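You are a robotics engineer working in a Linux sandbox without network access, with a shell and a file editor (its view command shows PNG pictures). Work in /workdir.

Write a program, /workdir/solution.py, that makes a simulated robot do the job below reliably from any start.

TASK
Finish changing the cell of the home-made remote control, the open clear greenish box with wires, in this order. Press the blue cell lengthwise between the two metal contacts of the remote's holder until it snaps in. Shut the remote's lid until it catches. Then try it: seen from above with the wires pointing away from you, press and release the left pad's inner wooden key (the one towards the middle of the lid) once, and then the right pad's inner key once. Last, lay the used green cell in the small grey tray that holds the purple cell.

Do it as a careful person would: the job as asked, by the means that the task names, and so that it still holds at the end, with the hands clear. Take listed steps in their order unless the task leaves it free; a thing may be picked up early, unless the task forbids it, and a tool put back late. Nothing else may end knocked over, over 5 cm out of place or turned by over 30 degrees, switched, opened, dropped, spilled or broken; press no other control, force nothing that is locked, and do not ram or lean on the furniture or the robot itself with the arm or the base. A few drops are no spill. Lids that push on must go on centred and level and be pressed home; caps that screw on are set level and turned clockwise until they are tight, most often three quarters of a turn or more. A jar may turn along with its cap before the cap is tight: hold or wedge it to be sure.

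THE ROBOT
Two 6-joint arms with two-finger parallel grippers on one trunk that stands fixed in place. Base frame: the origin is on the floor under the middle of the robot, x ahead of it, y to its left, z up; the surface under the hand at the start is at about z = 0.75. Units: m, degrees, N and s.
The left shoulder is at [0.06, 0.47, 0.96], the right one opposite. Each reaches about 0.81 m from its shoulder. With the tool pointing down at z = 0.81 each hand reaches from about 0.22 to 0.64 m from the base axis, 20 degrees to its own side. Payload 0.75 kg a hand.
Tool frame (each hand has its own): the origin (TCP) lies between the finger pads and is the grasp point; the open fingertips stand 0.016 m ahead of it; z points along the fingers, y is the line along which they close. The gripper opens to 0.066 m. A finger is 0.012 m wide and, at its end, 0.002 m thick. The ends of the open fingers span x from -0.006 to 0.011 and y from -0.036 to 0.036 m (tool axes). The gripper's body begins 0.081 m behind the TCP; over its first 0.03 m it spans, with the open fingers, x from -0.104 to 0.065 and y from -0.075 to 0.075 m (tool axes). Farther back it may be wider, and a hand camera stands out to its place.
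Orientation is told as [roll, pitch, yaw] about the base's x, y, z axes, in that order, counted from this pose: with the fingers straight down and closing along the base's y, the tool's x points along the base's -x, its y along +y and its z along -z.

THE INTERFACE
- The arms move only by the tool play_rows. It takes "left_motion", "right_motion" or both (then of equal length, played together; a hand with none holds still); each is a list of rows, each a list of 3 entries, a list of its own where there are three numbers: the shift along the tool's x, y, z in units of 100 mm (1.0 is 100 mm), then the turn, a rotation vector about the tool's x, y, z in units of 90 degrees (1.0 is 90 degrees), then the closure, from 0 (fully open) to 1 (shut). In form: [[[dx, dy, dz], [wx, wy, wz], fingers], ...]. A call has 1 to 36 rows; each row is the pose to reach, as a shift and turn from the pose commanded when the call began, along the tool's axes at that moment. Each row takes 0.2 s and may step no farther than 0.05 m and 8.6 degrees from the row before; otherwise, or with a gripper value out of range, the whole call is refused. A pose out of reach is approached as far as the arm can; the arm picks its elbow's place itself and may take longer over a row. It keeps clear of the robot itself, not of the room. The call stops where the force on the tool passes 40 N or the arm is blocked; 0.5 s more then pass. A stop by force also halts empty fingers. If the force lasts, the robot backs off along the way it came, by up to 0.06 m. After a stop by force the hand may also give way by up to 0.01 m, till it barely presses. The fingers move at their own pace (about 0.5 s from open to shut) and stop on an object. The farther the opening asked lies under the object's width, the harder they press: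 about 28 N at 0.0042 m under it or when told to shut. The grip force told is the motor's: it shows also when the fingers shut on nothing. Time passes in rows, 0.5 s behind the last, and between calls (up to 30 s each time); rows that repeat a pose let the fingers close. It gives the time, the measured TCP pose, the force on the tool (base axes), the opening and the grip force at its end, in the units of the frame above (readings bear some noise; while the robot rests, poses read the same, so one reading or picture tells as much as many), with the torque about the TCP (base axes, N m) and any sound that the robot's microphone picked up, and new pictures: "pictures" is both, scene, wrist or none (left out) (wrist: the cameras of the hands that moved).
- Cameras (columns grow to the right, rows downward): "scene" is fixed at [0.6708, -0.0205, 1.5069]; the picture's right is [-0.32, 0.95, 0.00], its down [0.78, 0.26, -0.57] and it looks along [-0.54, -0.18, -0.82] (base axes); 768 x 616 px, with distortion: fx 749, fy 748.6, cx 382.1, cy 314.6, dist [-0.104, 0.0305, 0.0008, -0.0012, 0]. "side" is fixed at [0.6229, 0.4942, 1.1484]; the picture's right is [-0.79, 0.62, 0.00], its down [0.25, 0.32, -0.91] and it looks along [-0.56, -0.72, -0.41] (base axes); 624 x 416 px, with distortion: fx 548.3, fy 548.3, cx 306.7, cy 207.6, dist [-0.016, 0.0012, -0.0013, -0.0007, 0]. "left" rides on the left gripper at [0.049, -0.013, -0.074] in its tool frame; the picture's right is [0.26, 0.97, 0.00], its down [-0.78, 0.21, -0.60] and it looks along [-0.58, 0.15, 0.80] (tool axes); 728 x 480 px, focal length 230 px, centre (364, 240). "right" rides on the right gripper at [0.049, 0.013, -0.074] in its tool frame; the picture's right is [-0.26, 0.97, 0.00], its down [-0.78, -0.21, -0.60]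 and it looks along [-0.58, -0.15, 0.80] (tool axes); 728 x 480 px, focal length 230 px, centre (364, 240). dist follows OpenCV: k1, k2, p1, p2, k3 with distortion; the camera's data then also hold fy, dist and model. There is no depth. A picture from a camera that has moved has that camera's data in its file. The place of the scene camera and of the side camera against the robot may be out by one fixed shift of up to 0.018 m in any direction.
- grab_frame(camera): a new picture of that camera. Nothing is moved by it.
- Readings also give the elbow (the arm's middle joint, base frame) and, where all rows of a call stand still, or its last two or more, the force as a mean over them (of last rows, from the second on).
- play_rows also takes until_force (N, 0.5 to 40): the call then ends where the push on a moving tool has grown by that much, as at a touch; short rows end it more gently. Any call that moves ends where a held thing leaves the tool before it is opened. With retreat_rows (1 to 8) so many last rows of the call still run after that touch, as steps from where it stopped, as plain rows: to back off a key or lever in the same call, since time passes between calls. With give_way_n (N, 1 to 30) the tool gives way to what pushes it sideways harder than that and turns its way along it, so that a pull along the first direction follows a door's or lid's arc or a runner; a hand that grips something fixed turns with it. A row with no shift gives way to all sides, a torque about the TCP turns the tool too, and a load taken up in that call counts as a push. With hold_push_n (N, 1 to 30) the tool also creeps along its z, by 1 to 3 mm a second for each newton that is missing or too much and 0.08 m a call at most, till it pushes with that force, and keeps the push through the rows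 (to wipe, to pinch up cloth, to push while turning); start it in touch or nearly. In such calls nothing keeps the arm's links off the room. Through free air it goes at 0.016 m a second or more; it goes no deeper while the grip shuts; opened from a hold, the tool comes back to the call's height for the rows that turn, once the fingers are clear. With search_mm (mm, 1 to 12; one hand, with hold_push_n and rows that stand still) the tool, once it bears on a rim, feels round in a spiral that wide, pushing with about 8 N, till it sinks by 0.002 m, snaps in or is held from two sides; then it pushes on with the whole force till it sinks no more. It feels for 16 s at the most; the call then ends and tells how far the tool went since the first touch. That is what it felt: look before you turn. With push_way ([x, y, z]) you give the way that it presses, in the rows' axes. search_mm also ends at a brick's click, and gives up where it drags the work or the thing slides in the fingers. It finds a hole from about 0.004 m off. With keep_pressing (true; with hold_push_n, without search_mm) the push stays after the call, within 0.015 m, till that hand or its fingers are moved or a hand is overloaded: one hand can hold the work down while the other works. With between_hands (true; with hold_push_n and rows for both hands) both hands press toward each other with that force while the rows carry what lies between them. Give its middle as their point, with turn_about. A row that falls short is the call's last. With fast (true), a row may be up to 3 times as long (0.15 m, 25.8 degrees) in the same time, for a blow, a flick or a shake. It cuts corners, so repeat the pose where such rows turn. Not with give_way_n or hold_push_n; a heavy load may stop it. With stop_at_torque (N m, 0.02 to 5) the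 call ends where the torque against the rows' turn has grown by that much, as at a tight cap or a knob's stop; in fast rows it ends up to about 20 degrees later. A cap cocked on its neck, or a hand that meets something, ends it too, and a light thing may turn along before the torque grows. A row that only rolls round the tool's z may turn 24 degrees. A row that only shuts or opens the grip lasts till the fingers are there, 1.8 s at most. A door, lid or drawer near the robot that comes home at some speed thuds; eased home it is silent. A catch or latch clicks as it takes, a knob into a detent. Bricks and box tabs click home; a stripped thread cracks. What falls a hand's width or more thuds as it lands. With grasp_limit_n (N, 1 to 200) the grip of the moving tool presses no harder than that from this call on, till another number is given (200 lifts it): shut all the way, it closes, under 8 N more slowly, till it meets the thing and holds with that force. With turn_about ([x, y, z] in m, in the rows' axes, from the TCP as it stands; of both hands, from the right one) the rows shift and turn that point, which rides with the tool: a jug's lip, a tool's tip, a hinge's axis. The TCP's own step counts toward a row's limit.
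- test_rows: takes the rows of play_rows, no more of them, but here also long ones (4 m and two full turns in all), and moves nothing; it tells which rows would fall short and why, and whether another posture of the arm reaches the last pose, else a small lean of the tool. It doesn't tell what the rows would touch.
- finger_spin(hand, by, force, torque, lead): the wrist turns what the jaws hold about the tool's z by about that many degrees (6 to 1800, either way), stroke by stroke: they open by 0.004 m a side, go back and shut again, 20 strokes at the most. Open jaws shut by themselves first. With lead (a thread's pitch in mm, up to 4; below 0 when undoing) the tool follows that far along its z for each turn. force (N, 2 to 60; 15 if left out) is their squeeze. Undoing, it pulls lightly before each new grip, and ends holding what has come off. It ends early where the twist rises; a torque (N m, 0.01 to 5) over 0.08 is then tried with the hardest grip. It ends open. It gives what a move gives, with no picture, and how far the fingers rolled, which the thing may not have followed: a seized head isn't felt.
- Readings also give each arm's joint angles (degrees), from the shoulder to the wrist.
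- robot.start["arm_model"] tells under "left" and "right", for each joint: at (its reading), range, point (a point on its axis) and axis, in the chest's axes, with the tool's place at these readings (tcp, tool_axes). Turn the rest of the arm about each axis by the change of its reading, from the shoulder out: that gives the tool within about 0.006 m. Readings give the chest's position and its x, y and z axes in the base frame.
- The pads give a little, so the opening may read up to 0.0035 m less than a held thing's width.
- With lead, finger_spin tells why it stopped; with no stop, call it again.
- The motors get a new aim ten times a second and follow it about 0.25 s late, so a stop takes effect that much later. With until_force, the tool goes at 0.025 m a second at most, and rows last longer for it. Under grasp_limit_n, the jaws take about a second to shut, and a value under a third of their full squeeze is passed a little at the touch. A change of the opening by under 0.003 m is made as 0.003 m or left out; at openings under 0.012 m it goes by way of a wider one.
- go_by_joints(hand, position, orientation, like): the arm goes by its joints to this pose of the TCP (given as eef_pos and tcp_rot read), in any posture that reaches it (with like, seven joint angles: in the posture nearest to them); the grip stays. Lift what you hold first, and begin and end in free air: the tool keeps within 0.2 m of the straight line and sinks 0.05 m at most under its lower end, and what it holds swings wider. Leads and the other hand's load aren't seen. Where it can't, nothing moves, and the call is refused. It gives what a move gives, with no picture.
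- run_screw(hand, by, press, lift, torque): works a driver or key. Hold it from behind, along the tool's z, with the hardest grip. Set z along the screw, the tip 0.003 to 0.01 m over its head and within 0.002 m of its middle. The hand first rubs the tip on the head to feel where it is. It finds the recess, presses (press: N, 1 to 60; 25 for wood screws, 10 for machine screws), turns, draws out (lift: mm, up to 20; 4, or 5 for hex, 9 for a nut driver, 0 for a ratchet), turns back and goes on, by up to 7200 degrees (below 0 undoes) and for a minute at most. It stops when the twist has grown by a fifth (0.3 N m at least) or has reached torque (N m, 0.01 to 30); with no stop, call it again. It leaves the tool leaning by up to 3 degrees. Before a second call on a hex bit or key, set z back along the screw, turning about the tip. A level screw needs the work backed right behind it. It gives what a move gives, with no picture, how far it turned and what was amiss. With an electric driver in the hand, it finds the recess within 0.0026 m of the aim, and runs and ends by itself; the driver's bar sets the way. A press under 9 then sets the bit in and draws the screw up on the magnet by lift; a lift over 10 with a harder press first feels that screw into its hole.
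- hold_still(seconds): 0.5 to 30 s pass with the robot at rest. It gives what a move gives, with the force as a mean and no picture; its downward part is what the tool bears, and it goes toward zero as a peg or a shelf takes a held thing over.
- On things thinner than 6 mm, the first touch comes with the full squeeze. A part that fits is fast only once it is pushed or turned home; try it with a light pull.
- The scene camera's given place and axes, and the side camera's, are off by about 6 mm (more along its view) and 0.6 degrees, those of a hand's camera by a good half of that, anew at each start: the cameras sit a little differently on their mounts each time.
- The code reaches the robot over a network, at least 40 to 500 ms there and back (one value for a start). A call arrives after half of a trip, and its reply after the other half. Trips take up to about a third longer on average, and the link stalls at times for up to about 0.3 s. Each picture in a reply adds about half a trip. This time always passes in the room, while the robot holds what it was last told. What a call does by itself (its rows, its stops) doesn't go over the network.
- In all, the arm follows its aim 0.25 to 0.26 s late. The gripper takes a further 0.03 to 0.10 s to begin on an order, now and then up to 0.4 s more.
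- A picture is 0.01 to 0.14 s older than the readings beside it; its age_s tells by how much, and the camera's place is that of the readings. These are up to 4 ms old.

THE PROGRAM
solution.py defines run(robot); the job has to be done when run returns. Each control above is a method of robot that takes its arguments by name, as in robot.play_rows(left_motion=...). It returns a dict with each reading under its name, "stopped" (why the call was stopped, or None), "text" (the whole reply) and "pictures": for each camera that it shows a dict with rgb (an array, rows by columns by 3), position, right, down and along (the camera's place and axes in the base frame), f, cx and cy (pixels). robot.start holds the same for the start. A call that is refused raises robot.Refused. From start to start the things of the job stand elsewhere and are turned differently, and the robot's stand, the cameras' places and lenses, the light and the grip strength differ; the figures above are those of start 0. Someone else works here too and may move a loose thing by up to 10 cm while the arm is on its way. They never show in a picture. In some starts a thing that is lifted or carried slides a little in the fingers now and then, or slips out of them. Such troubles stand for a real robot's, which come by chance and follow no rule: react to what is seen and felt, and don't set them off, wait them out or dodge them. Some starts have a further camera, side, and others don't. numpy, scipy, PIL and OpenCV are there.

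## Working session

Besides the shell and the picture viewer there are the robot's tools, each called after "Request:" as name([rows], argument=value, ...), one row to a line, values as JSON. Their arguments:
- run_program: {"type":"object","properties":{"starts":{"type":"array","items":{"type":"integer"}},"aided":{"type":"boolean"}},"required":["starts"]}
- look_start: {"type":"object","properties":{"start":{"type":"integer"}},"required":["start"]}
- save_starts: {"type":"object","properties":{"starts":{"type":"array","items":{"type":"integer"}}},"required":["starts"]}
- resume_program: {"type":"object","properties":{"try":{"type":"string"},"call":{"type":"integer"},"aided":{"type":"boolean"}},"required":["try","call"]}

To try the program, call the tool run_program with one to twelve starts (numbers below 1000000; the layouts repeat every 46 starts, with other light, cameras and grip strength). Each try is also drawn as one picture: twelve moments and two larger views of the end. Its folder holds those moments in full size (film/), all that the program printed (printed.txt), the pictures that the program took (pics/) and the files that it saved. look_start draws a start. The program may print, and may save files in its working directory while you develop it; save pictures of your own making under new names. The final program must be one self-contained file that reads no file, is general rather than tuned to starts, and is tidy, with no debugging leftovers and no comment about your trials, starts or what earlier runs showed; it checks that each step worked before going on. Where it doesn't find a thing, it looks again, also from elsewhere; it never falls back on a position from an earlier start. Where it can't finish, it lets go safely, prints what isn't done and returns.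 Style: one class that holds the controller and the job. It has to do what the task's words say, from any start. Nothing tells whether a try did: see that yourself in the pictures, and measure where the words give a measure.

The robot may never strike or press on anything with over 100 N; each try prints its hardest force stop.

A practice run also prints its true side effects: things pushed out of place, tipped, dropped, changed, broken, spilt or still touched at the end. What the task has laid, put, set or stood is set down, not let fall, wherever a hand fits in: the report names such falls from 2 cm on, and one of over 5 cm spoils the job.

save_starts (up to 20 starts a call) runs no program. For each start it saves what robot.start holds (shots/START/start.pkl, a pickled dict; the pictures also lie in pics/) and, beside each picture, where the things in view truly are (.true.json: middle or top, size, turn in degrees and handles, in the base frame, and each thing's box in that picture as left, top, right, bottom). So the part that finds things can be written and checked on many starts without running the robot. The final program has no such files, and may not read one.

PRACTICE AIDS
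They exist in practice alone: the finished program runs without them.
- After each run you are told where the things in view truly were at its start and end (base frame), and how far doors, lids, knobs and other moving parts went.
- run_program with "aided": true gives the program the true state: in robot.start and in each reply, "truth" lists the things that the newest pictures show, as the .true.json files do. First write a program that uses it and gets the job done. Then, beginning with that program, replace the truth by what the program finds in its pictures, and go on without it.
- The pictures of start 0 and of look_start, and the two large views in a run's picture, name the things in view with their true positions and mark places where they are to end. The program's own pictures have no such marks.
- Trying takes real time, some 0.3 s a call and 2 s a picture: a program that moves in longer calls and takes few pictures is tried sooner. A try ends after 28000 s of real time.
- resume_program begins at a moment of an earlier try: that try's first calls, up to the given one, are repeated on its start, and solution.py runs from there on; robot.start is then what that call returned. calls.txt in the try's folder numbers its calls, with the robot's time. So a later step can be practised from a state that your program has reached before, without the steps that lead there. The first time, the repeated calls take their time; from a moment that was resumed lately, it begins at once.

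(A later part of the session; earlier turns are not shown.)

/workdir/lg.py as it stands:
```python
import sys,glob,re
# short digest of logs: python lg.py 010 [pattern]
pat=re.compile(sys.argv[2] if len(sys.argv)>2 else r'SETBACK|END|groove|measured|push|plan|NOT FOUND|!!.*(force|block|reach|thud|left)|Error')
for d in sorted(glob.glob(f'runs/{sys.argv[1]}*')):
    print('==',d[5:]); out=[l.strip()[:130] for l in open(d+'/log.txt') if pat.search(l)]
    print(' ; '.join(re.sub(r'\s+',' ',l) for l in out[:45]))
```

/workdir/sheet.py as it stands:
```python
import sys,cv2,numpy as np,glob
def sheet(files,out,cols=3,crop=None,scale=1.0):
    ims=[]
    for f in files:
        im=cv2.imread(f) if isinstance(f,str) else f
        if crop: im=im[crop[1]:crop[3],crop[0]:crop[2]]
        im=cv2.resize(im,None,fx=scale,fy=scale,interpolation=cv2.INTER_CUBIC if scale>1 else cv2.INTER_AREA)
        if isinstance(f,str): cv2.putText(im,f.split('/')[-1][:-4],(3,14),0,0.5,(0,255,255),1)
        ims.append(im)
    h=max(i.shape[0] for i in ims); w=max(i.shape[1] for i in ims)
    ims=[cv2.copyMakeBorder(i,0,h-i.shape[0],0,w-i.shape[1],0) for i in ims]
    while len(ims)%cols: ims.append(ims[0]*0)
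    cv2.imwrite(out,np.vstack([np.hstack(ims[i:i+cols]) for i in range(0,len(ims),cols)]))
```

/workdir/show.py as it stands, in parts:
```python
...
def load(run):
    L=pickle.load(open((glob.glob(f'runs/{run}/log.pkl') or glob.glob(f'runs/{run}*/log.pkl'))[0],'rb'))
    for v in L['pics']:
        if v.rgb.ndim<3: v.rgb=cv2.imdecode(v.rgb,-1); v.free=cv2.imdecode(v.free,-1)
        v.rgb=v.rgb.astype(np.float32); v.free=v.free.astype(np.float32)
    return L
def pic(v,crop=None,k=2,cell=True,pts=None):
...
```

Request:
run_program(starts=[22,13,2,28,12,1], aided=true)

```text
start 22: the program ran to its end; ended at 501 s after 213 calls; force stops 0; side effects: ribbon a gear was pushed out of place; ribbon a can was pushed out of place; remote was dropped, not set down; picture: runs/013_start22/film.png
truly, at the start (base frame, m): remote control middle [0.399, 0.014, 0.779], turned 56.0 degrees; remote control lid middle [0.456, -0.025, 0.773], turned to 122.2 degrees (shut 0.0, open 125.0); left pad inner key middle [0.453, -0.044, 0.771], slid to -0.0 (shut 0.0, open 0.002); right pad inner key middle [0.477, -0.011, 0.773], slid to -0.0 (shut 0.0, open 0.002); lithium cell middle [0.303, 0.083, 0.757], turned -96.0 degrees; cell tray top [0.39, 0.15, 0.753], turned -90.0 degrees; lithium cell middle [0.414, 0.15, 0.761], turned -89.0 degrees; cell tray middle [0.39, 0.15, 0.757], turned -90.0 degrees; craft stick middle [0.49, 0.235, 0.751], turned -87.0 degrees; blue and red wire middle [0.425, 0.036, 0.765]; green and black wire middle [0.421, 0.036, 0.764]; craft stick middle [0.497, 0.262, 0.751], turned -80.0 degrees; near small motor flag middle [0.402, 0.03, 0.758], turned to -5.7 degrees (shut 0.0, open 360.0); near small motor middle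 [0.401, 0.025, 0.758], turned -9.0 degrees; craft stick middle [0.504, 0.289, 0.751], turned -87.0 degrees; craft stick offcut middle [0.425, 0.352, 0.751], turned 10.0 degrees
truly, at the end (base frame, m): remote control middle [0.274, -0.305, 0.764], turned 3.0 degrees; remote control lid middle [0.274, -0.368, 0.794], turned to 124.9 degrees (shut 0.0, open 125.0); left pad inner key middle [0.256, -0.377, 0.795], slid to -0.0 (shut 0.0, open 0.002); right pad inner key middle [0.297, -0.376, 0.8], slid to -0.0 (shut 0.0, open 0.002); lithium cell middle [0.303, 0.083, 0.757], turned -96.0 degrees; cell tray top [0.39, 0.15, 0.753], turned -90.0 degrees; right pad forward key middle [0.309, -0.384, 0.812], slid to -0.0 (shut 0.0, open 0.002); right pad outer key middle [0.321, -0.375, 0.802], slid to -0.0 (shut 0.0, open 0.002); left pad forward key middle [0.243, -0.386, 0.806], slid to -0.0 (shut 0.0, open 0.002); right pad reverse key middle [0.309, -0.368, 0.79], slid to -0.0 (shut 0.0, open 0.002); left pad outer key middle [0.229, -0.379, 0.794], slid to -0.0 (shut 0.0, open 0.002); left pad reverse key middle [0.243, -0.371, 0.784], slid to -0.0 (shut 0.0, open 0.002); blue and red wire middle [0.34, -0.329, 0.774]; green and black wire middle [0.343, -0.329, 0.773]; near small motor flag middle [0.338, -0.391, 0.758], turned to -17.8 degrees (shut 0.0, open 360.0); near small motor middle [0.337, -0.386, 0.757], turned 18.0 degrees
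truly, parts that move: remote control lid turns from 0 (shut) to 125 (open) degrees: 122.2 at the start, 122.2 to 125 on the way, 124.9 at the end; left pad inner key slides from 0 (shut) to 2 (open) mm: -0 at the start, -0 to -0 on the way, -0 at the end; right pad inner key slides from 0 (shut) to 2 (open) mm: -0 at the start, -0 to -0 on the way, -0 at the end; near small motor flag turns from 0 (shut) to 360 (open) degrees: -5.7 at the start, -17.8 to -5.7 on the way, -17.8 at the end; left pad outer key slides from 0 (shut) to 2 (open) mm: -0 at the start, -0 to -0 on the way, -0 at the end; left pad forward key slides from 0 (shut) to 2 (open) mm: -0 at the start, -0 to -0 on the way, -0 at the end; left pad reverse key slides from 0 (shut) to 2 (open) mm: -0 at the start, -0 to -0 on the way, -0 at the end; right pad forward key slides from 0 (shut) to 2 (open) mm: -0 at the start, -0 to -0 on the way, -0 at the end
Setback: the remote is not where it was.
Setback: the remote is not where it was.
Setback: the remote is not where it was.
Setback: the remote is not where it was.
Setback: the remote is not where it was.
Setback: the remote is not where it was.
Not done: press the blue cell into the holder; shut the lid; press the left pad's inner key; press the right pad's inner key; lay the green cell in the tray.

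start 13: the program ran to its end; ended at 226 s after 162 calls; force stops 0; side effects: none; picture: runs/013_start13/film.png
truly, at the start (base frame, m): remote control middle [0.389, -0.119, 0.76], turned -3.0 degrees; remote control lid middle [0.385, -0.18, 0.792], turned to 120.2 degrees (shut 0.0, open 125.0); left pad inner key middle [0.367, -0.187, 0.795], slid to -0.0 (shut 0.0, open 0.002); right pad inner key middle [0.407, -0.19, 0.797], slid to -0.0 (shut 0.0, open 0.002); lithium cell middle [0.248, 0.044, 0.757], turned 22.0 degrees; cell tray top [0.34, 0.1, 0.753], turned -90.0 degrees; lithium cell middle [0.364, 0.1, 0.761], turned -89.0 degrees; cell tray middle [0.34, 0.1, 0.757], turned -90.0 degrees; far small motor middle [0.406, -0.028, 0.758], turned 176.0 degrees; far small motor flag middle [0.406, -0.033, 0.758], turned to -0.0 degrees (shut 0.0, open 360.0); blue and red wire middle [0.429, -0.009, 0.753]; green and black wire middle [0.428, -0.011, 0.754]; left pad forward key middle [0.353, -0.193, 0.808], slid to -0.0 (shut 0.0, open 0.002); far gear motor middle [0.426, -0.02, 0.755], turned 167.0 degrees; green and black wire middle [0.447, 0.022, 0.753]; blue and red wire middle [0.448, 0.021, 0.753]
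truly, at the end (base frame, m): remote control middle [0.387, -0.113, 0.76], turned -3.0 degrees; remote control lid middle [0.386, -0.115, 0.77], turned to -0.0 degrees (shut 0.0, open 125.0); left pad inner key middle [0.368, -0.107, 0.775], slid to -0.0 (shut 0.0, open 0.002); right pad inner key middle [0.409, -0.108, 0.775], slid to -0.0 (shut 0.0, open 0.002); lithium cell middle [0.341, 0.098, 0.761], turned -90.0 degrees; cell tray top [0.34, 0.1, 0.753], turned -90.0 degrees; spare motor middle [0.385, -0.41, 0.758], turned -30.0 degrees; spare motor shaft middle [0.394, -0.394, 0.758], turned to -0.0 degrees (shut 0.0, open 360.0); wire snippet middle [0.365, -0.469, 0.751], turned -20.0 degrees; craft stick offcut middle [0.375, 0.5, 0.751], turned -18.0 degrees; spare motor middle [0.39, -0.51, 0.758], turned -110.0 degrees; wire snippet middle [0.41, -0.379, 0.751], turned -70.0 degrees; craft stick offcut middle [0.375, 0.302, 0.751], turned 10.0 degrees; solder coil middle [0.44, -0.44, 0.754], turned -90.0 degrees; cardboard plate middle [0.45, 0.39, 0.751], turned -86.0 degrees; cardboard plate middle [0.45, 0.57, 0.751], turned -97.0 degrees
truly, parts that move: remote control lid turns from 0 (shut) to 125 (open) degrees: 120.2 at the start, -0 to 121 on the way, -0 at the end; left pad inner key slides from 0 (shut) to 2 (open) mm: -0 at the start, -0 to -0 on the way, -0 at the end; right pad inner key slides from 0 (shut) to 2 (open) mm: -0 at the start, -0 to -0 on the way, -0 at the end; far small motor flag turns from 0 (shut) to 360 (open) degrees: -0 at the start, -0 to 51881.8 on the way, 51881.8 at the end; left pad forward key slides from 0 (shut) to 2 (open) mm: -0 at the start, -0 to -0 on the way, -0 at the end; left pad outer key slides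 from 0 (shut) to 2 (open) mm: -0 at the start, -0 to -0 on the way, -0 at the end; right pad forward key slides from 0 (shut) to 2 (open) mm: -0 at the start, -0 to -0 on the way, -0 at the end; left pad reverse key slides from 0 (shut) to 2 (open) mm: -0 at the start, -0 to -0 on the way, -0 at the end
Setback: the green cell has moved.
The job is done.

start 2: the program ran to its end; ended at 299 s after 223 calls; force stops 0; side effects: none; picture: runs/013_start2/film.png
truly, at the start (base frame, m): remote control middle [0.515, 0.109, 0.76], turned 143.0 degrees; remote control lid middle [0.552, 0.157, 0.792], turned to 120.2 degrees (shut 0.0, open 125.0); left pad inner key middle [0.571, 0.153, 0.795], slid to -0.0 (shut 0.0, open 0.002); right pad inner key middle [0.539, 0.178, 0.797], slid to -0.0 (shut 0.0, open 0.002); lithium cell middle [0.3, 0.096, 0.757], turned -161.0 degrees; cell tray top [0.39, 0.15, 0.753], turned -90.0 degrees; right pad forward key middle [0.533, 0.191, 0.809], slid to -0.0 (shut 0.0, open 0.002); lithium cell middle [0.35, -0.12, 0.757], turned -90.0 degrees; lithium cell middle [0.414, 0.15, 0.761], turned -89.0 degrees; right pad outer key middle [0.519, 0.192, 0.796], slid to -0.0 (shut 0.0, open 0.002); cell tray middle [0.39, 0.15, 0.757], turned -90.0 degrees; right pad reverse key middle [0.525, 0.179, 0.785], slid to -0.0 (shut 0.0, open 0.002); green and black wire middle [0.389, 0.024, 0.753]; blue and red wire middle [0.388, 0.025, 0.753]; craft stick middle [0.49, 0.235, 0.751], turned -87.0 degrees; craft stick middle [0.497, 0.262, 0.751], turned -80.0 degrees
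truly, at the end (base frame, m): remote control middle [0.521, 0.082, 0.76], turned 142.0 degrees; remote control lid middle [0.522, 0.082, 0.77], turned to -0.0 degrees (shut 0.0, open 125.0); left pad inner key middle [0.532, 0.066, 0.775], slid to -0.0 (shut 0.0, open 0.002); right pad inner key middle [0.499, 0.09, 0.775], slid to -0.0 (shut 0.0, open 0.002); lithium cell middle [0.391, 0.149, 0.761], turned 89.0 degrees; cell tray top [0.39, 0.15, 0.753], turned -90.0 degrees; craft stick offcut middle [0.425, 0.352, 0.751], turned 10.0 degrees; spare motor middle [0.44, -0.46, 0.758], turned -110.0 degrees; spare motor middle [0.435, -0.36, 0.758], turned -30.0 degrees; craft stick offcut middle [0.425, 0.55, 0.751], turned -18.0 degrees; solder coil middle [0.49, -0.39, 0.754], turned -90.0 degrees; cardboard plate middle [0.5, 0.44, 0.751], turned -86.0 degrees; craft stick middle [0.49, 0.316, 0.751], turned -82.0 degrees; craft stick middle [0.504, 0.289, 0.751], turned -87.0 degrees; craft stick middle [0.497, 0.262, 0.751], turned -80.0 degrees; pliers middle [0.454, -0.632, 0.756], turned -78.0 degrees
truly, parts that move: remote control lid turns from 0 (shut) to 125 (open) degrees: 120.2 at the start, -0 to 125 on the way, -0 at the end; left pad inner key slides from 0 (shut) to 2 (open) mm: -0 at the start, -0 to -0 on the way, -0 at the end; right pad inner key slides from 0 (shut) to 2 (open) mm: -0 at the start, -0 to -0 on the way, -0 at the end; right pad forward key slides from 0 (shut) to 2 (open) mm: -0 at the start, -0 to -0 on the way, -0 at the end; right pad outer key slides from 0 (shut) to 2 (open) mm: -0 at the start, -0 to -0 on the way, -0 at the end; right pad reverse key slides from 0 (shut) to 2 (open) mm: -0 at the start, -0 to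 -0 on the way, -0 at the end; far small motor flag turns from 0 (shut) to 360 (open) degrees: 0 at the start, -0.1 to 40768.3 on the way, 40768.3 at the end; test button slides from 0 (shut) to 2 (open) mm: -0 at the start, -0 to -0 on the way, -0 at the end
The job is done.

start 28: the program ran to its end; ended at 293 s after 212 calls; force stops 0; side effects: ribbon a gear was pushed out of place; ribbon a can was pushed out of place; remote was dropped, not set down; picture: runs/013_start28/film.png
truly, at the start (base frame, m): remote control middle [0.599, 0.108, 0.76], turned -125.0 degrees; remote control lid middle [0.549, 0.144, 0.792], turned to 120.2 degrees (shut 0.0, open 125.0); left pad inner key middle [0.553, 0.163, 0.795], slid to -0.0 (shut 0.0, open 0.002); right pad inner key middle [0.529, 0.13, 0.797], slid to -0.0 (shut 0.0, open 0.002); lithium cell middle [0.343, 0.08, 0.757], turned -52.0 degrees; cell tray top [0.44, 0.15, 0.753], turned -90.0 degrees; lithium cell middle [0.4, -0.12, 0.757], turned -90.0 degrees; craft stick offcut middle [0.475, 0.352, 0.751], turned 10.0 degrees; left pad forward key middle [0.555, 0.178, 0.808], slid to -0.0 (shut 0.0, open 0.002); craft stick middle [0.54, 0.316, 0.751], turned -82.0 degrees; craft stick middle [0.547, 0.262, 0.751], turned -80.0 degrees; craft stick middle [0.554, 0.289, 0.751], turned -87.0 degrees; left pad outer key middle [0.568, 0.186, 0.797], slid to -0.0 (shut 0.0, open 0.002); craft stick middle [0.54, 0.235, 0.751], turned -87.0 degrees; right pad forward key middle [0.516, 0.123, 0.809], slid to -0.0 (shut 0.0, open 0.002); lithium cell middle [0.464, 0.15, 0.761], turned -89.0 degrees
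truly, at the end (base frame, m): remote control middle [0.421, 0.276, 0.772], turned 52.0 degrees; remote control lid middle [0.476, 0.233, 0.783], turned to 125.0 degrees (shut 0.0, open 125.0); left pad inner key middle [0.471, 0.214, 0.784], slid to -0.0 (shut 0.0, open 0.002); right pad inner key middle [0.497, 0.245, 0.783], slid to -0.0 (shut 0.0, open 0.002); lithium cell middle [0.343, 0.08, 0.757], turned -52.0 degrees; cell tray top [0.435, 0.15, 0.753], turned -85.0 degrees; blue and red wire middle [0.368, 0.343, 0.768]; green and black wire middle [0.368, 0.341, 0.768]; blue and red wire middle [0.38, 0.311, 0.76]; green and black wire middle [0.382, 0.306, 0.76]; left pad forward switch plunger middle [0.388, 0.262, 0.783], slid to -0.0 (shut 0.0, open 0.001); left pad inner switch plunger middle [0.407, 0.264, 0.778], slid to -0.0 (shut 0.0, open 0.001); left pad outer switch plunger middle [0.39, 0.244, 0.78], slid to -0.0 (shut 0.0, open 0.001); near gear motor middle [0.391, 0.272, 0.755], turned -125.0 degrees; left pad reverse switch plunger middle [0.408, 0.245, 0.775], slid to -0.0 (shut 0.0, open 0.001); near small motor middle [0.376, 0.255, 0.758], turned -153.0 degrees
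truly, parts that move: remote control lid turns from 0 (shut) to 125 (open) degrees: 120.2 at the start, 120.2 to 125 on the way, 125 at the end; left pad inner key slides from 0 (shut) to 2 (open) mm: -0 at the start, -0 to -0 on the way, -0 at the end; right pad inner key slides from 0 (shut) to 2 (open) mm: -0 at the start, -0 to -0 on the way, -0 at the end; left pad forward key slides from 0 (shut) to 2 (open) mm: -0 at the start, -0 to -0 on the way, -0 at the end; left pad outer key slides from 0 (shut) to 2 (open) mm: -0 at the start, -0 to -0 on the way, -0 at the end; right pad forward key slides from 0 (shut) to 2 (open) mm: -0 at the start, -0 to -0 on the way, -0 at the end; right pad outer key slides from 0 (shut) to 2 (open) mm: -0 at the start, -0 to -0 on the way, -0 at the end; right pad reverse key slides from 0 (shut) to 2 (open) mm: -0 at the start, -0 to -0 on the way, -0 at the end
Setback: the remote is not where it was.
Setback: the blue cell is not in the remote.
Setback: the blue cell has left the fingers.
Setback: the blue cell has left the fingers.
Setback: the hand did not settle at the blue cell.
Setback: the hand did not settle at the blue cell.
Not done: press the blue cell into the holder; shut the lid; press the left pad's inner key; press the right pad's inner key; lay the green cell in the tray.

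start 12: the program ran to its end; ended at 250 s after 186 calls; force stops 2, the hardest at 54 N; side effects: none; picture: runs/013_start12/film.png
truly, at the start (base frame, m): remote control middle [0.391, -0.203, 0.76], turned -87.0 degrees; remote control lid middle [0.33, -0.205, 0.792], turned to 120.2 degrees (shut 0.0, open 125.0); left pad inner key middle [0.321, -0.188, 0.795], slid to -0.0 (shut 0.0, open 0.002); right pad inner key middle [0.322, -0.228, 0.797], slid to -0.0 (shut 0.0, open 0.002); lithium cell middle [0.273, -0.023, 0.757], turned 107.0 degrees; cell tray top [0.34, 0.05, 0.753], turned -90.0 degrees; right pad forward key middle [0.316, -0.241, 0.809], slid to -0.0 (shut 0.0, open 0.002); right pad outer key middle [0.324, -0.253, 0.796], slid to -0.0 (shut 0.0, open 0.002); right pad reverse key middle [0.33, -0.24, 0.785], slid to -0.0 (shut 0.0, open 0.002); lithium cell middle [0.364, 0.05, 0.761], turned -89.0 degrees; left pad forward key middle [0.314, -0.175, 0.808], slid to -0.0 (shut 0.0, open 0.002); cell tray middle [0.34, 0.05, 0.757], turned -90.0 degrees; near gear motor flag middle [0.421, -0.3, 0.755], turned to 0.0 degrees (shut 0.0, open 360.0); lithium cell middle [0.3, -0.22, 0.757], turned -90.0 degrees; left pad reverse key middle [0.327, -0.173, 0.785], slid to -0.0 (shut 0.0, open 0.002); left pad outer key middle [0.319, -0.16, 0.797], slid to -0.0 (shut 0.0, open 0.002)
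truly, at the end (base frame, m): remote control middle [0.418, -0.196, 0.76], turned -92.0 degrees; remote control lid middle [0.416, -0.196, 0.77], turned to -0.0 degrees (shut 0.0, open 125.0); left pad inner key middle [0.423, -0.178, 0.775], slid to -0.0 (shut 0.0, open 0.002); right pad inner key middle [0.424, -0.219, 0.775], slid to -0.0 (shut 0.0, open 0.002); lithium cell middle [0.337, 0.052, 0.761], turned 89.0 degrees; cell tray top [0.34, 0.05, 0.753], turned -90.0 degrees; spare motor middle [0.385, -0.46, 0.758], turned -30.0 degrees; craft stick offcut middle [0.375, 0.45, 0.751], turned -18.0 degrees; spare motor shaft middle [0.394, -0.444, 0.758], turned to -0.0 degrees (shut 0.0, open 360.0); wire snippet middle [0.41, -0.429, 0.751], turned -70.0 degrees; wire snippet middle [0.365, -0.519, 0.751], turned -20.0 degrees; solder coil middle [0.44, -0.49, 0.754], turned -90.0 degrees; spare motor middle [0.39, -0.56, 0.758], turned -110.0 degrees; cardboard plate middle [0.45, 0.34, 0.751], turned -86.0 degrees; near gear motor flag middle [0.422, -0.299, 0.755], turned to 0.0 degrees (shut 0.0, open 360.0); cardboard plate middle [0.45, 0.52, 0.751], turned -97.0 degrees
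truly, parts that move: remote control lid turns from 0 (shut) to 125 (open) degrees: 120.2 at the start, -0 to 125 on the way, -0 at the end; left pad inner key slides from 0 (shut) to 2 (open) mm: -0 at the start, -0 to -0 on the way, -0 at the end; right pad inner key slides from 0 (shut) to 2 (open) mm: -0 at the start, -0 to -0 on the way, -0 at the end; right pad forward key slides from 0 (shut) to 2 (open) mm: -0 at the start, -0 to -0 on the way, -0 at the end; right pad outer key slides from 0 (shut) to 2 (open) mm: -0 at the start, -0 to -0 on the way, -0 at the end; right pad reverse key slides from 0 (shut) to 2 (open) mm: -0 at the start, -0 to -0 on the way, -0 at the end; left pad forward key slides from 0 (shut) to 2 (open) mm: -0 at the start, -0 to -0 on the way, -0 at the end; near gear motor flag turns from 0 (shut) to 360 (open) degrees: 0 at the start, 0 to 0 on the way, 0 at the end
Setback: the right arm was stopped (stopped in row 6 (right hand): the force on the tool passed its limit at 40 N (the readings are from after the stop); the commanded pose is now the measured one).
Setback: the green cell is not where it was.
The job is done.

start 1: the program ran to its end; ended at 364 s after 139 calls; force stops 0; side effects: none; picture: runs/013_start1/film.png
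truly, at the start (base frame, m): remote control middle [0.603, 0.1, 0.76], turned -55.0 degrees; remote control lid middle [0.552, 0.066, 0.792], turned to 120.2 degrees (shut 0.0, open 125.0); left pad inner key middle [0.536, 0.076, 0.795], slid to -0.0 (shut 0.0, open 0.002); right pad inner key middle [0.559, 0.043, 0.797], slid to -0.0 (shut 0.0, open 0.002); lithium cell middle [0.371, 0.071, 0.757], turned 175.0 degrees; cell tray top [0.44, 0.15, 0.753], turned -90.0 degrees; craft stick offcut middle [0.475, 0.352, 0.751], turned 10.0 degrees; lithium cell middle [0.464, 0.15, 0.761], turned -89.0 degrees; cell tray middle [0.44, 0.15, 0.757], turned -90.0 degrees; lithium cell middle [0.4, -0.12, 0.757], turned -90.0 degrees; left pad outer key middle [0.52, 0.099, 0.797], slid to -0.0 (shut 0.0, open 0.002); craft stick middle [0.54, 0.316, 0.751], turned -82.0 degrees; craft stick middle [0.54, 0.235, 0.751], turned -87.0 degrees; craft stick middle [0.547, 0.262, 0.751], turned -80.0 degrees; left pad forward key middle [0.522, 0.083, 0.808], slid to -0.0 (shut 0.0, open 0.002); craft stick middle [0.554, 0.289, 0.751], turned -87.0 degrees
truly, at the end (base frame, m): remote control middle [0.578, 0.069, 0.76], turned -55.0 degrees; remote control lid middle [0.577, 0.069, 0.77], turned to -0.0 degrees (shut 0.0, open 125.0); left pad inner key middle [0.572, 0.087, 0.775], slid to -0.0 (shut 0.0, open 0.002); right pad inner key middle [0.597, 0.055, 0.775], slid to -0.0 (shut 0.0, open 0.002); lithium cell middle [0.372, 0.077, 0.757], turned 175.0 degrees; cell tray top [0.44, 0.149, 0.753], turned -90.0 degrees; wire snippet middle [0.465, -0.419, 0.751], turned -20.0 degrees; craft stick offcut middle [0.475, 0.352, 0.751], turned 10.0 degrees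; spare motor middle [0.49, -0.46, 0.758], turned -110.0 degrees; spare motor middle [0.485, -0.36, 0.758], turned -30.0 degrees; craft stick offcut middle [0.475, 0.55, 0.751], turned -18.0 degrees; wire snippet middle [0.51, -0.329, 0.751], turned -70.0 degrees; solder coil middle [0.54, -0.39, 0.754], turned -90.0 degrees; cardboard plate middle [0.55, 0.44, 0.751], turned -86.0 degrees; craft stick middle [0.54, 0.316, 0.751], turned -82.0 degrees; pliers middle [0.505, -0.632, 0.756], turned -78.0 degrees
truly, parts that move: remote control lid turns from 0 (shut) to 125 (open) degrees: 120.2 at the start, -0 to 120.2 on the way, -0 at the end; left pad inner key slides from 0 (shut) to 2 (open) mm: -0 at the start, -0 to 1.5 on the way, -0 at the end; right pad inner key slides from 0 (shut) to 2 (open) mm: -0 at the start, -0 to -0 on the way, -0 at the end; left pad outer key slides from 0 (shut) to 2 (open) mm: -0 at the start, -0 to -0 on the way, -0 at the end; left pad forward key slides from 0 (shut) to 2 (open) mm: -0 at the start, -0 to -0 on the way, -0 at the end; right pad forward key slides from 0 (shut) to 2 (open) mm: -0 at the start, -0 to -0 on the way, -0 at the end; right pad reverse key slides from 0 (shut) to 2 (open) mm: -0 at the start, -0 to -0 on the way, -0 at the end; right pad outer key slides from 0 (shut) to 2 (open) mm: -0 at the start, -0 to -0 on the way, -0 at the end
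Setback: the remote is not where it was.
Setback: the remote is not where it was.
Setback: the remote is not where it was.
Setback: the remote is not where it was.
Setback: the remote is not where it was.
Setback: the remote is not where it was.
Not done: press the blue cell into the holder; shut the lid; press the left pad's inner key; press the right pad's inner key; lay the green cell in the tray.
```

```bash
cd /workdir; python lg.py 013 'SETBACK|END|groove|measured|push|plan|TOUCH|EASE|!!.*(force|block|reach|thud|left)|Error'
```

```text
== 013_start1
groove 7 axis [0. 1.] -0.16 ; plan left total 4.0 here 1.7 side 1.0 off -8 pitch 20 roll 15 ; TOUCH blue went -0.1 cell over lowest tip 8.2 ; SETBACK 100.0 RuntimeError('the remote is not where it was') ; SETBACK 128.2 RuntimeError('the remote is not where it was') ; SETBACK 226.1 RuntimeError('the remote is not where it was') ; SETBACK 239.9 RuntimeError('the remote is not where it was') ; SETBACK 339.6 RuntimeError('the remote is not where it was') ; SETBACK 356.1 RuntimeError('the remote is not where it was') ; END 363.7 268 49
== 013_start12
groove 7 axis [-0. 1.] -0.23 ; plan right total 8.4 here 7.4 side 1.0 off 0 pitch 4 roll -5 ; !! 45.0 stopped in row 6 (right hand): the force on the tool passed its limit at 40 N (the readings are from after the stop); the  ; SETBACK 45.9 RuntimeError('the right arm was stopped (stopped in row 6 (right hand): the force on the tool passed its limit at 40  ; groove 12 axis [ 0. -1.] 0.29 ; plan right total 2.4 here 1.6 side -1.0 off -0 pitch -4 roll 10 ; !! 67.5 stopped in row 5 (right hand): the force on the tool passed its limit at 54 N (the readings are from after the stop); the  ; TOUCH blue went -0.1 cell over lowest tip 5.8 ; EASE True ; measured 1.0 [ -0.2 -22.1 14. ] [57.3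 -0.2 -0.6] ; push [ 1. 0. -12.] 'snap' lean 3 ; measured 0.94 [ -0.2 -22.3 9.5] [57.2 0.7 3.4] ; push [ 0 0 -10] '' lean 15 ; push [ 0 0 -16] 'click' lean 6 ; push [ 0 0 -8] 'click, click, click, click' lean 4 ; push [ 0 0 -8] 'click, click' lean 4 ; plan left total 0.0 here 0.0 side -1.0 off 0 pitch 0 roll 0 ; SETBACK 205.1 RuntimeError('the green cell is not where it was') ; plan left total 0.1 here 0.0 side -1.0 off -0 pitch -4 roll 0 ; TOUCH green went 1.4 cell over lowest tip 6.8 ; END 250.3 250 73
== 013_start13
groove 7 axis [0. 1.] -0.16 ; plan right total 1.2 here 0.4 side -1.0 off 0 pitch 0 roll 5 ; TOUCH blue went 1.8 cell over lowest tip 7.7 ; EASE True ; measured 0.98 [ -0.7 -21.8 14.8] [57.2 -0.1 3.5] ; push [ -5. 0. -12.] 'snap' lean 3 ; measured 0.96 [ -0.8 -22.1 10. ] [57.3 0.4 1.3] ; push [ 0 0 -10] 'click' lean 13 ; push [ 0 0 -8] 'click, click' lean 3 ; push [ 0 0 -8] 'click, click, click' lean 3 ; plan left total 0.1 here 0.0 side 1.0 off -0 pitch -4 roll 0 ; SETBACK 178.2 RuntimeError('the green cell has moved') ; plan left total 0.0 here 0.0 side 1.0 off 0 pitch 0 roll 0 ; TOUCH green went 1.8 cell over lowest tip 8.1 ; END 225.6 211 63
== 013_start2
groove 7 axis [0. 1.] -0.14 ; plan right total 0.0 here 0.0 side 1.0 off 0 pitch 0 roll 0 ; TOUCH blue went 1.4 cell over lowest tip 7.9 ; plan left total 1.2 here 0.2 side 1.0 off -1 pitch -8 roll 5 ; TOUCH blue went -0.0 cell over lowest tip 9.1 ; EASE False ; EASE False ; EASE True ; measured 0.83 [ -5.2 -24.3 8.9] [57.2 1.9 3.6] ; push [ -5. 0. -12.] '' lean 5 ; measured 0.88 [ -1. -22.3 10.7] [57.2 1.8 1.9] ; push [ -4. 0. -18.] 'snap' lean 4 ; measured 0.79 [ -1.6 -22.4 8.3] [56.8 2.4 7.1] ; !! 182.3 stopped in row 5 (left hand): the held thing left the tool; the commanded pose is now the measured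 one {'stopped in row 5 ; push [ 0 0 -10] 'click' lean 4 ; push [ 0 0 -8] 'click, click' lean 9 ; push [ 0 0 -8] 'click, click, click, click' lean 2 ; plan left total 0.0 here 0.0 side 1.0 off 0 pitch 0 roll 0 ; TOUCH green went 0.2 cell over lowest tip 7.4 ; END 298.8 295 88
== 013_start22
groove 7 axis [-0. 1.] -0.21 ; plan right total 0.9 here 0.0 side -1.0 off 0 pitch 4 roll 0 ; TOUCH blue went 2.9 cell over lowest tip 7.7 ; EASE True ; SETBACK 78.0 RuntimeError('the remote is not where it was') ; !! 93.4 None {'heard': 'thud, thud'} ; SETBACK 160.1 RuntimeError('the remote is not where it was') ; SETBACK 244.5 RuntimeError('the remote is not where it was') ; SETBACK 329.0 RuntimeError('the remote is not where it was') ; SETBACK 412.3 RuntimeError('the remote is not where it was') ; SETBACK 496.6 RuntimeError('the remote is not where it was') ; END 500.9 390 76
== 013_start28
groove 7 axis [0. 1.] -0.24 ; plan right total 0.0 here 0.0 side 1.0 off 0 pitch 0 roll 0 ; TOUCH blue went 1.8 cell over lowest tip 8.6 ; plan left total 4.1 here 0.0 side 1.0 off 0 pitch 0 roll 0 ; TOUCH blue went 3.9 cell over lowest tip 8.1 ; EASE False ; EASE True ; SETBACK 116.5 RuntimeError('the remote is not where it was') ; SETBACK 166.2 RuntimeError('the blue cell is not in the remote') ; groove 46 axis [0.4 0.9] 0.13 ; plan left total 3.8 here 4.0 side 1.0 off 10 pitch 0 roll -5 ; SETBACK 189.9 RuntimeError('the blue cell has left the fingers') ; groove 54 axis [0.6 0.8] 0.17 ; plan left total 4.0 here 4.3 side 1.0 off 10 pitch -4 roll 0 ; SETBACK 216.8 RuntimeError('the blue cell has left the fingers') ; groove 64 axis [0.6 0.8] 0.19 ; plan left total 4.2 here 4.9 side -1.0 off 0 pitch 0 roll -5 ; SETBACK 252.2 RuntimeError('the hand did not settle at the blue cell') ; groove 77 axis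 [0.6 0.8] 0.18 ; plan left total 3.8 here 4.4 side -1.0 off 0 pitch 0 roll 5 ; SETBACK 287.7 RuntimeError('the hand did not settle at the blue cell') ; END 293.4 355 89
```

```bash
cd /workdir; cut -c1-210 runs/013_start1/log.txt | head -50; echo; cut -c1-210 runs/013_start22/log.txt | sed -n 1,60p
```

```text
calibrate left t=1/1
     move left 3.9 1 err [-1.7  0.6 11.9] str 0.576 lean 55
     move left 11.5 1 err [ 0.5 -2.2  4.2] str 0.566 lean 0
calibrate right t=13/8
     move right 15.6 1 err [ 0.3 -3.7 11.6] str 0.577 lean 55
     move right 22.9 1 err [1.1 4.4 4.8] str 0.566 lean 0
inspect remote t=23/14
 survey remote t=23/14
   4 scene remote [0.9, 0.85] 0.9s at[601.9 101.7 752.7] vs true[-1.1  1.7  2.7] lid 120 rc [603 100] -55
     move left 30.2 1 err [ 0.6  1.1 -4.9] str 0.982 lean 21
   5 left remote [0.84] 0.1s d[ 2.4  1.8 -2.5] tip[11.9 -0.2 99.7] lid 120 rc [603 100] -55
inspect blue t=30/21
 survey blue t=30/21
     move left 36.6 1 err [-0.9 -1.1  7.1] str 0.566 lean 0
   6 scene blue [0.94, 0.41] 0.1s at[ 395.1 -119.   758.7] vs true[-4.9  1.   1.7]
   7 right blue [0.93] 0.0s d[ 4.9 -0.1 -0.9] tip[15.2  6.1 95.1]
find_plus_end right t=42/29
     groove 7 axis [0. 1.] -0.16
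pick blue t=42/29
   plan left total 4.0 here 1.7 side 1.0 off -8 pitch 20 roll 15
     move right 48.3 1 err [0.1 1.1 5.7] str 0.566 lean 0
     move left 53.9 1 err [-0.1  1.2 -4.6] str 0.950 lean 24
   8 left blue [1.0] 0.0s d[1.1 1.3 1.3] tip[ -8.5 -26.3  86.3]
     move left 56.5 1 err [3.9 0.2 3.6] str 0.947 lean 25
   9 left blue [1.0] 0.0s d[-0.6 -0.6 -1.4] tip[-10.1  -8.   48.7]
   10 left blue [1.0] 0.0s d[-0.5 -0.4 -0.4] tip[-11.   -4.5  13.9]
   11 left blue [0.97] 0.0s d[-0.6 -0.5 -0.3] tip[-9.8  0.1 -2.8]
   12 left blue [0.98] 0.0s d[0.5 0.2 0. ] tip[-7.4  2.  -2.9]
   TOUCH blue went -0.1 cell over lowest tip 8.2
     move left 65.3 1 err [-1.2  2.  -9.6] str 0.949 lean 26
   13 left blue [0.95] 0.0s d[-0.2  0.3 -0.1] tip[-9.5  0.7 -2.9]
     move left 71.1 1 err [ 0.4  0.4 -4.8] str 0.924 lean 26
     held 14 [0.94] 0.0125 [11.2 -0.2  0.3] 21.1 taken [10.   0.   0.7] 21.0
put left remote t=71/49
  !! 77.2 None {'heard': 'click'}
     held 15 [0.52, 1.0] 0.0125 [10.4 -0.2  8.4] 40.6 taken [10.4 -0.2  8.4] 40.6
   15 left remote [0.08, 0.52] 1.2s d[-14.9 -15.   -1.8] tip[-13.3  22.8  37.2] cell[-0.2 22.8 34.9] [ -2.2 -15.8] true[-2.  21.3 35. ] lid 2 rc [592  88] -58
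  !! 82.5 None {'heard': 'click'}
     move left 82.5 3 err [2.2 3.7 0.8] str 0.821 lean 54
   16 left remote [0.56, 0.6] 1.0s d[-3.  -3.5  1.7] tip[-18.7   7.8  37. ] cell[-6.   8.6 40.8] [ 1.5 10.4] true[-4.7  7.6 41. ] lid -0 rc [591  88] -58
  !! 85.8 None {'heard': 'click, click'}
     move left 85.8 1 err [7.8 4.8 4.6] str 0.820 lean 51
   17 left remote [0.0, 0.59] 1.0s d[ -9.5 -12.7  -0.5] tip[-18.4   4.3  33.4] cell[-5.6  4.2 36.6] [-2.5  8.7] true[-4.9  3.5 37. ] lid -0 rc [581  75] -54
  !! 88.7 None {'heard': 'click, click, click, click'}
   18 left remote [0.52, 0.53] 0.9s d[ 1.5 -2.5 -0.3] tip[-14.1   0.2  40.4] cell[-1.   0.4 43.4] [-0.7  7.4] true[-0.8  0.6 43. ] lid -0 rc [582  72] -54
     move left 91.9 1 err [4.8 3.5 3.3] str 0.809 lean 52
   19 left remote [0.52, 0.54] 0.9s d[-0.5 -1.2  1.4] tip[-13.2 -13.7  30.8] cell[ -0.2 -13.4  34. ] [-0.3  8.4] true[  0.  -13.6  34. ] lid -0 rc [582  71] -54
     move left 94.6 1 err [ 4.6 -1.3  9.5] str 0.810 lean 52
   20 left remote [0.52, 0.53] 1.1s d[-0.7 -6.9 -0. ] tip[-12.6 -14.3  31.3] cell[  0.2 -14.   34.7] [-0.5  9.1] true[  0.6 -14.2  35. ] lid -0 rc [581  65] -53
     move left 100.0 3 err [-1.2 -1.  -3.2] str 0.821 lean 52

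calibrate left t=1/0
     move left 3.7 1 err [-0.2  0.4 10.4] str 0.576 lean 55
     move left 10.2 1 err [ 1.1 -1.9  3.7] str 0.566 lean 0
calibrate right t=11/7
     move right 13.8 1 err [ 1.   1.2 10.4] str 0.576 lean 55
inspect remote t=20/12
 survey remote t=20/12
   4 scene remote [0.7, 0.77] 0.9s at[390.4  20.6 779.4] vs true[-8.6  6.6 29.4] lid 122 rc [399  14] 56
   5 right remote [0.62] 0.1s d[ 6.1  1.4 -7.2] tip[14.9 46.4 65.3] lid 122 rc [399  14] 56
inspect blue t=27/19
 survey blue t=27/19
     move right 33.3 1 err [1.7 0.  6. ] str 0.566 lean 0
   6 scene blue [0.98, 0.95] 0.3s at[ 342.6 -118.   759.9] vs true[-7.4  2.   2.9]
   7 right blue [1.0] 0.0s d[ 8.   2.4 -3.7] tip[ 12.8   8.8 100.4]
find_plus_end right t=39/27
     groove 7 axis [-0.  1.] -0.21
pick blue t=39/27
   plan right total 0.9 here 0.0 side -1.0 off 0 pitch 4 roll 0
   8 right blue [1.0] 0.0s d[-0.3  0.4  0.4] tip[ 2.3  1.5 95.6]
   9 right blue [0.89] 0.0s d[-0.2 -1.6 -0.3] tip[-4.9  2.4 46.8]
   10 right blue [0.87] 0.0s d[-0.2 -0.5  1.6] tip[-1.   0.9 12.6]
   11 right blue [0.85] 0.0s d[ 0.1 -0.2  0.3] tip[-0.8  1.2 -4.1]
   12 right blue [0.74, 0.88] 0.0s d[0.4 0.  0.6] tip[ 0.5  1.2 -7.6]
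   TOUCH blue went 2.9 cell over lowest tip 7.7
     move right 50.1 1 err [-0.9 -0.1 -3.4] str 0.741 lean 1
   13 right blue [0.86] 0.0s d[-0.3  0.1  0.1] tip[ 2.3 -0.1 -5.9]
     held 14 [0.78] 0.0128 [ 2.   0.1 -6.5] 4.5 taken [ 1.8  0.  -6. ] 4.5
put right remote t=55/41
     move right 61.9 3 err [ 1.5 -0.5 -3.1] str 0.928 lean 32
   15 right remote [0.74] 0.1s d[-0.8 -4.2  0.7] tip[ 7.7 -3.4 33.4] cell[ 5.3 -3.  38.3] [0.5 9.5] true[  4.3 -18.8  53. ] lid 122 rc [399  14] 56
   16 right remote [0.69] 0.1s d[-0.2  0.1  0.1] tip[  2.9 -23.7  26.3] cell[ -0.1 -23.1  31.9] [0.2 7.8] true[ -0.4 -31.6  36. ] lid 122 rc [399  14] 56
   17 right remote [0.68] 0.1s d[-0.1 -0.3 -0.1] tip[  5.3 -24.   20.3] cell[  2.1 -23.3  25.9] [-0.1  7.8] true[  2.4 -28.6  31. ] lid 122 rc [399  14] 56
   18 right remote [0.66] 0.1s d[0.  0.  0.1] tip[  6.  -22.4  14. ] cell[  3.7 -22.   19.2] [0.1 6.5] true[  3.2 -24.4  27. ] lid 122 rc [399  14] 56
   19 right remote [0.69] 0.1s d[-4.2 -2.8 -1.4] tip[  1.9 -23.3  10.8] cell[  0.2 -23.1  15.8] [-0.2  0.8] true[ -0.4 -24.4  23. ] lid 125 rc [395  12] 56
   EASE True
     move right 73.0 1 err [-1.4 -1.4 -6.9] str 0.962 lean 28
     move right 74.2 1 err [-0.3 -2.5 -6.6] str 0.965 lean 28
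   20 right remote [0.08, 0.68] 1.0s d[ 12.7 -20.7  41.6] vs true[-5.   4.1 25.2] tip[  2.1 -25.7   9.6] lid 125 rc [409 -10] 57
   20 right blue [0.63, 0.26] 0.1s d[ 5.5  1.3 -2.4] vs true[ -6.9  21.6 -37.6] tip[ -9.8 -17.6  34.6]
   cell_in [ 12.1 -33.  -28.5] [57.  -5.9  1.3] true [  0.6 -21.1  21. ] 25
   21 right remote [0.02, 0.14] 1.1s NOT FOUND
SETBACK 78.0 RuntimeError('the remote is not where it was')
recover t=78/88
inspect remote t=81/97
 survey remote t=81/97
     move right 84.7 1 err [-1.2  0.5  6.8] str 0.566 lean 0
   22 scene remote [0.16, 0.16] 0.9s NOT FOUND
   23 side remote [0.16, 0.07] 0.8s NOT FOUND
   24 left remote [0.2, 0.26] 0.9s NOT FOUND
  !! 93.4 None {'heard': 'thud, thud'}
     move left 93.4 1 err [ 1.6 -0.7  6.3] str 0.566 lean 0
     move right 96.5 1 err [-3.2 -2.6 -1.3] str 0.824 lean 0
   25 right remote [0.55, 0.3] 1.1s NOT FOUND
     move right 100.4 1 err [ 0.7 -1.8  8.2] str 0.566 lean 0
     move left 103.9 1 err [ 0.6 -0.2 -3.1] str 0.971 lean 0
   26 left remote [0.17, 0.34] 1.1s NOT FOUND
     move right 111.8 1 err [ 1.7  0.9 -4.6] str 0.971 lean 0
   27 right remote [0.31, 0.33] 1.3s NOT FOUND
     move right 115.7 1 err [0.5 1.2 4.3] str 0.566 lean 0
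   28 left remote [0.29, 0.29] 1.0s NOT FOUND
```

View /workdir/runs/013_start1/film.png

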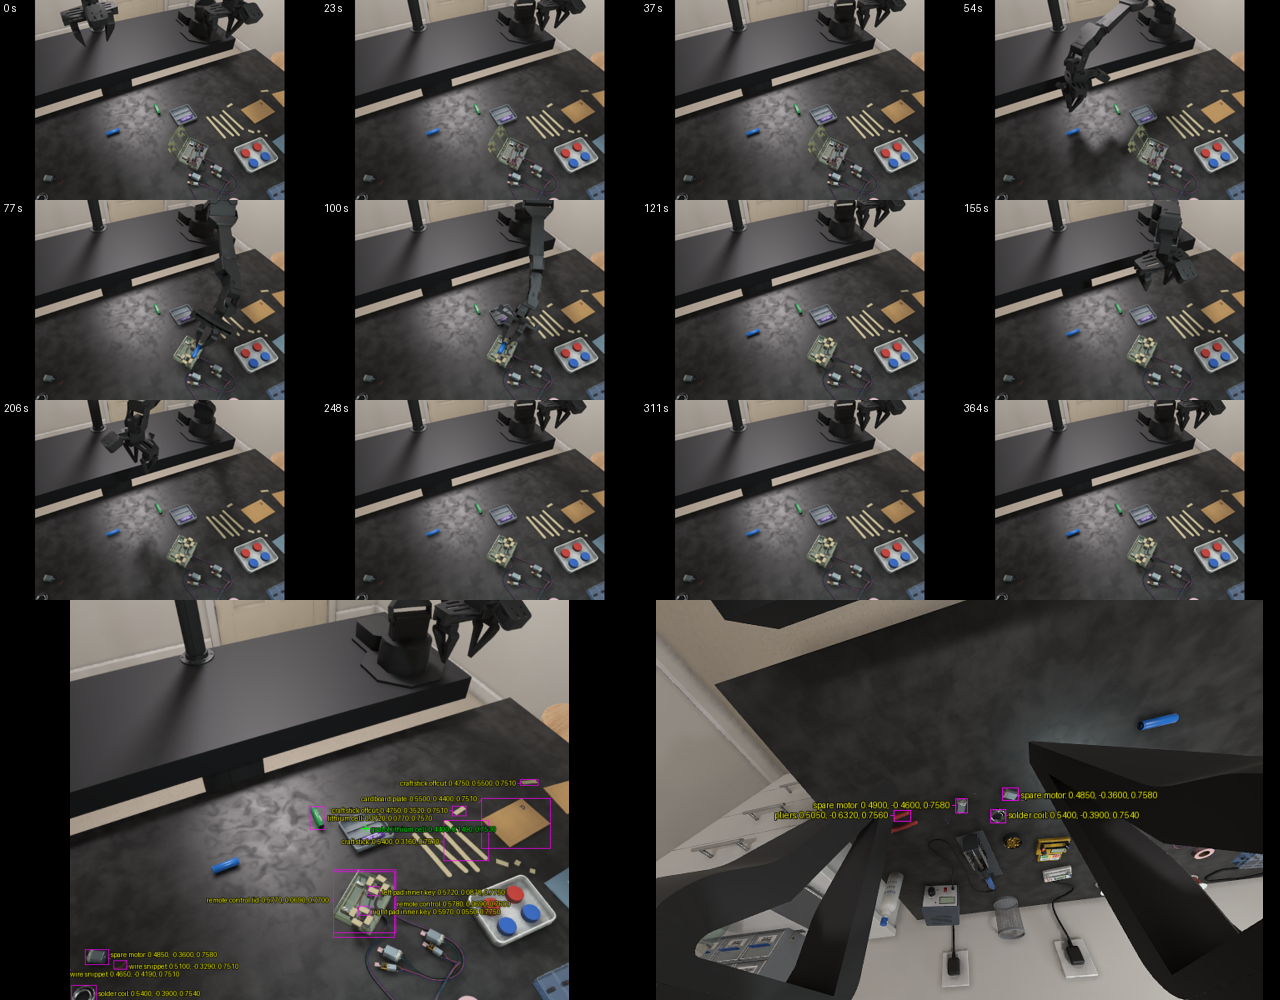

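```bash
cd /workdir; sed -n '/^put left remote/,/recover/p' runs/013_start28/log.txt | cut -c1-200 | head -30; cat > s1.py <<'E'
from show import *
A=load('013_start22')['pics']; B=load('013_start28')['pics']
import re
ns=[int(a) for a in sys.argv[1:]]
sheet([pic(A[n],(200,100,560,380),1.4) for n in (18,19,20)]+[pic(B[n],(200,100,560,380),1.4) for n in ns],'v/a.png',3)
E
```

```text
put left remote t=89/69
     move left 94.7 3 err [-3.8 -0.4 -5.7] str 0.981 lean 17
   24 left remote [0.79] 0.1s d[-0.5  1.7  0.1] tip[ 4.9 -7.3 32.5] cell[ 3.3 -8.  36.3] [-0.5  7.5] true[ 2.4 -6.9 36. ] lid 120 rc [599 108] -125
   25 left remote [0.74] 0.1s d[0.2 0.1 0.1] tip[  3.2 -23.7  27.3] cell[  1.6 -24.2  30.8] [-0.1  8.1] true[  0.8 -23.8  31. ] lid 120 rc [599 108] -125
   26 left remote [0.73] 0.1s d[-0.4  0.3 -0.2] tip[  4.  -22.8  20. ] cell[  0.3 -23.1  22.5] [-0.5 12. ] true[  1.6 -23.3  24. ] lid 120 rc [599 108] -125
   27 left remote [0.71] 0.1s d[ 0.2 -0.  -0.1] tip[  6.1 -22.   16.7] cell[  2.6 -22.3  19.6] [0.2 8.4] true[  4.1 -21.5  20. ] lid 120 rc [599 108] -125
     move left 101.6 2 err [ 0.9 -0.7  2.9] str 0.975 lean 11
   28 left remote [0.7] 0.1s d[-0.  -0.6  0. ] tip[ -1.2 -20.3  13.6] cell[ -3.7 -20.8  17.2] [ 0.6 -3.9] true[ -2.9 -20.3  18. ] lid 120 rc [599 108] -125
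   EASE False
   29 left remote [0.8] 0.1s d[0.4 0.2 0.4] tip[ 3.3 -4.9 38.2] cell[ 1.6 -5.7 42.5] [0.3 5.6] true[ 0.7 -4.4 42. ] lid 120 rc [599 108] -125
   30 left remote [0.76] 0.1s d[ 0.1  0.3 -0.1] tip[  4.2 -24.2  28.6] cell[  2.4 -24.7  32.4] [-0.1  8.2] true[  1.6 -23.3  32. ] lid 120 rc [599 108] -125
   31 left remote [0.74] 0.1s d[-0.  -0.1 -0.3] tip[  4.2 -21.9  21.3] cell[  0.8 -22.3  24.4] [-0.5 11.5] true[  1.9 -21.9  25. ] lid 121 rc [599 108] -125
   32 left remote [0.73] 0.1s d[-0.1  0.1 -0.1] tip[  6.7 -21.7  16.6] cell[  3.5 -22.1  20.3] [-0.   8.5] true[  4.1 -21.5  21. ] lid 121 rc [599 108] -125
   33 left remote [0.69] 0.1s d[1.3 1.8 0.1] tip[  1.6 -21.   10.5] cell[ -1.2 -21.6  13.8] [ 0.2 -1.6] true[ -0.4 -20.8  15. ] lid 122 rc [601 110] -124
   EASE True
   34 left remote [0.06, 0.13] 1.0s NOT FOUND
SETBACK 116.5 RuntimeError('the remote is not where it was')
recover t=116/111
```

```bash
cd /workdir; python s1.py 32 33 34; python - <<'E'
from show import *
for r,t0,t1 in (('013_start28',110,118),('013_start22',66,78)):
    L=load(r)
    for c in L['calls']:
        if t0<c['t']<t1:
            for a,(at,aim,op) in c['arms'].items():
                if a==('left' if '28' in r else 'right'): print(c['tag'],c['t'],a,at[:3,3]*1e3,(aim[:3,3]-at[:3,3])*1e3,op,c['r'][a+'_force'],c['r'][a+'_grip_force'])
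E
```

```text
ease 111.3 left [583.3 123.6 778. ] [ 1.  -1.3  4.5] 0.0125 [6.9, -3.7, 5.8] 25.8
put 113.3 left [583.4 123.5 777.7] [ 0.9 -1.2  4.8] 0.016 [18.2, -12.1, 0.9] 0.0
put 115.1 left [579.2 126.  815.2] [ 4.  -4.2 35.8] 0.016 [28.1, -19.5, -6.6] 0.0
 116.5 left [583.1 123.1 833.6] [ 2.5 -2.5 11.2] 0.0163 [-29.0, 18.2, -1.5] 0.0
put 66.2 right [427.5   5.  787.5] [1.9 5.8 8.9] 0.0128 [-15.4, -15.6, 5.1] 22.1
ease 68.8 right [421.7   1.  783.2] [0.8 4.5 6.5] 0.0128 [-21.7, -21.3, 4.7] 21.8
put 71.4 right [421.9   1.2 783.2] [0.6 4.3 6.5] 0.017 [9.1, 8.2, 1.2] 0.0
put 73.0 right [431.3 -12.6 807.2] [ 8.5  5.5 36.8] 0.0172 [9.2, 9.2, -9.2] 0.1
 74.2 right [435.9 -19.4 819.9] [ 7.5  6.  39.3] 0.0172 [-1.2, 0.2, -10.4] 0.0
```

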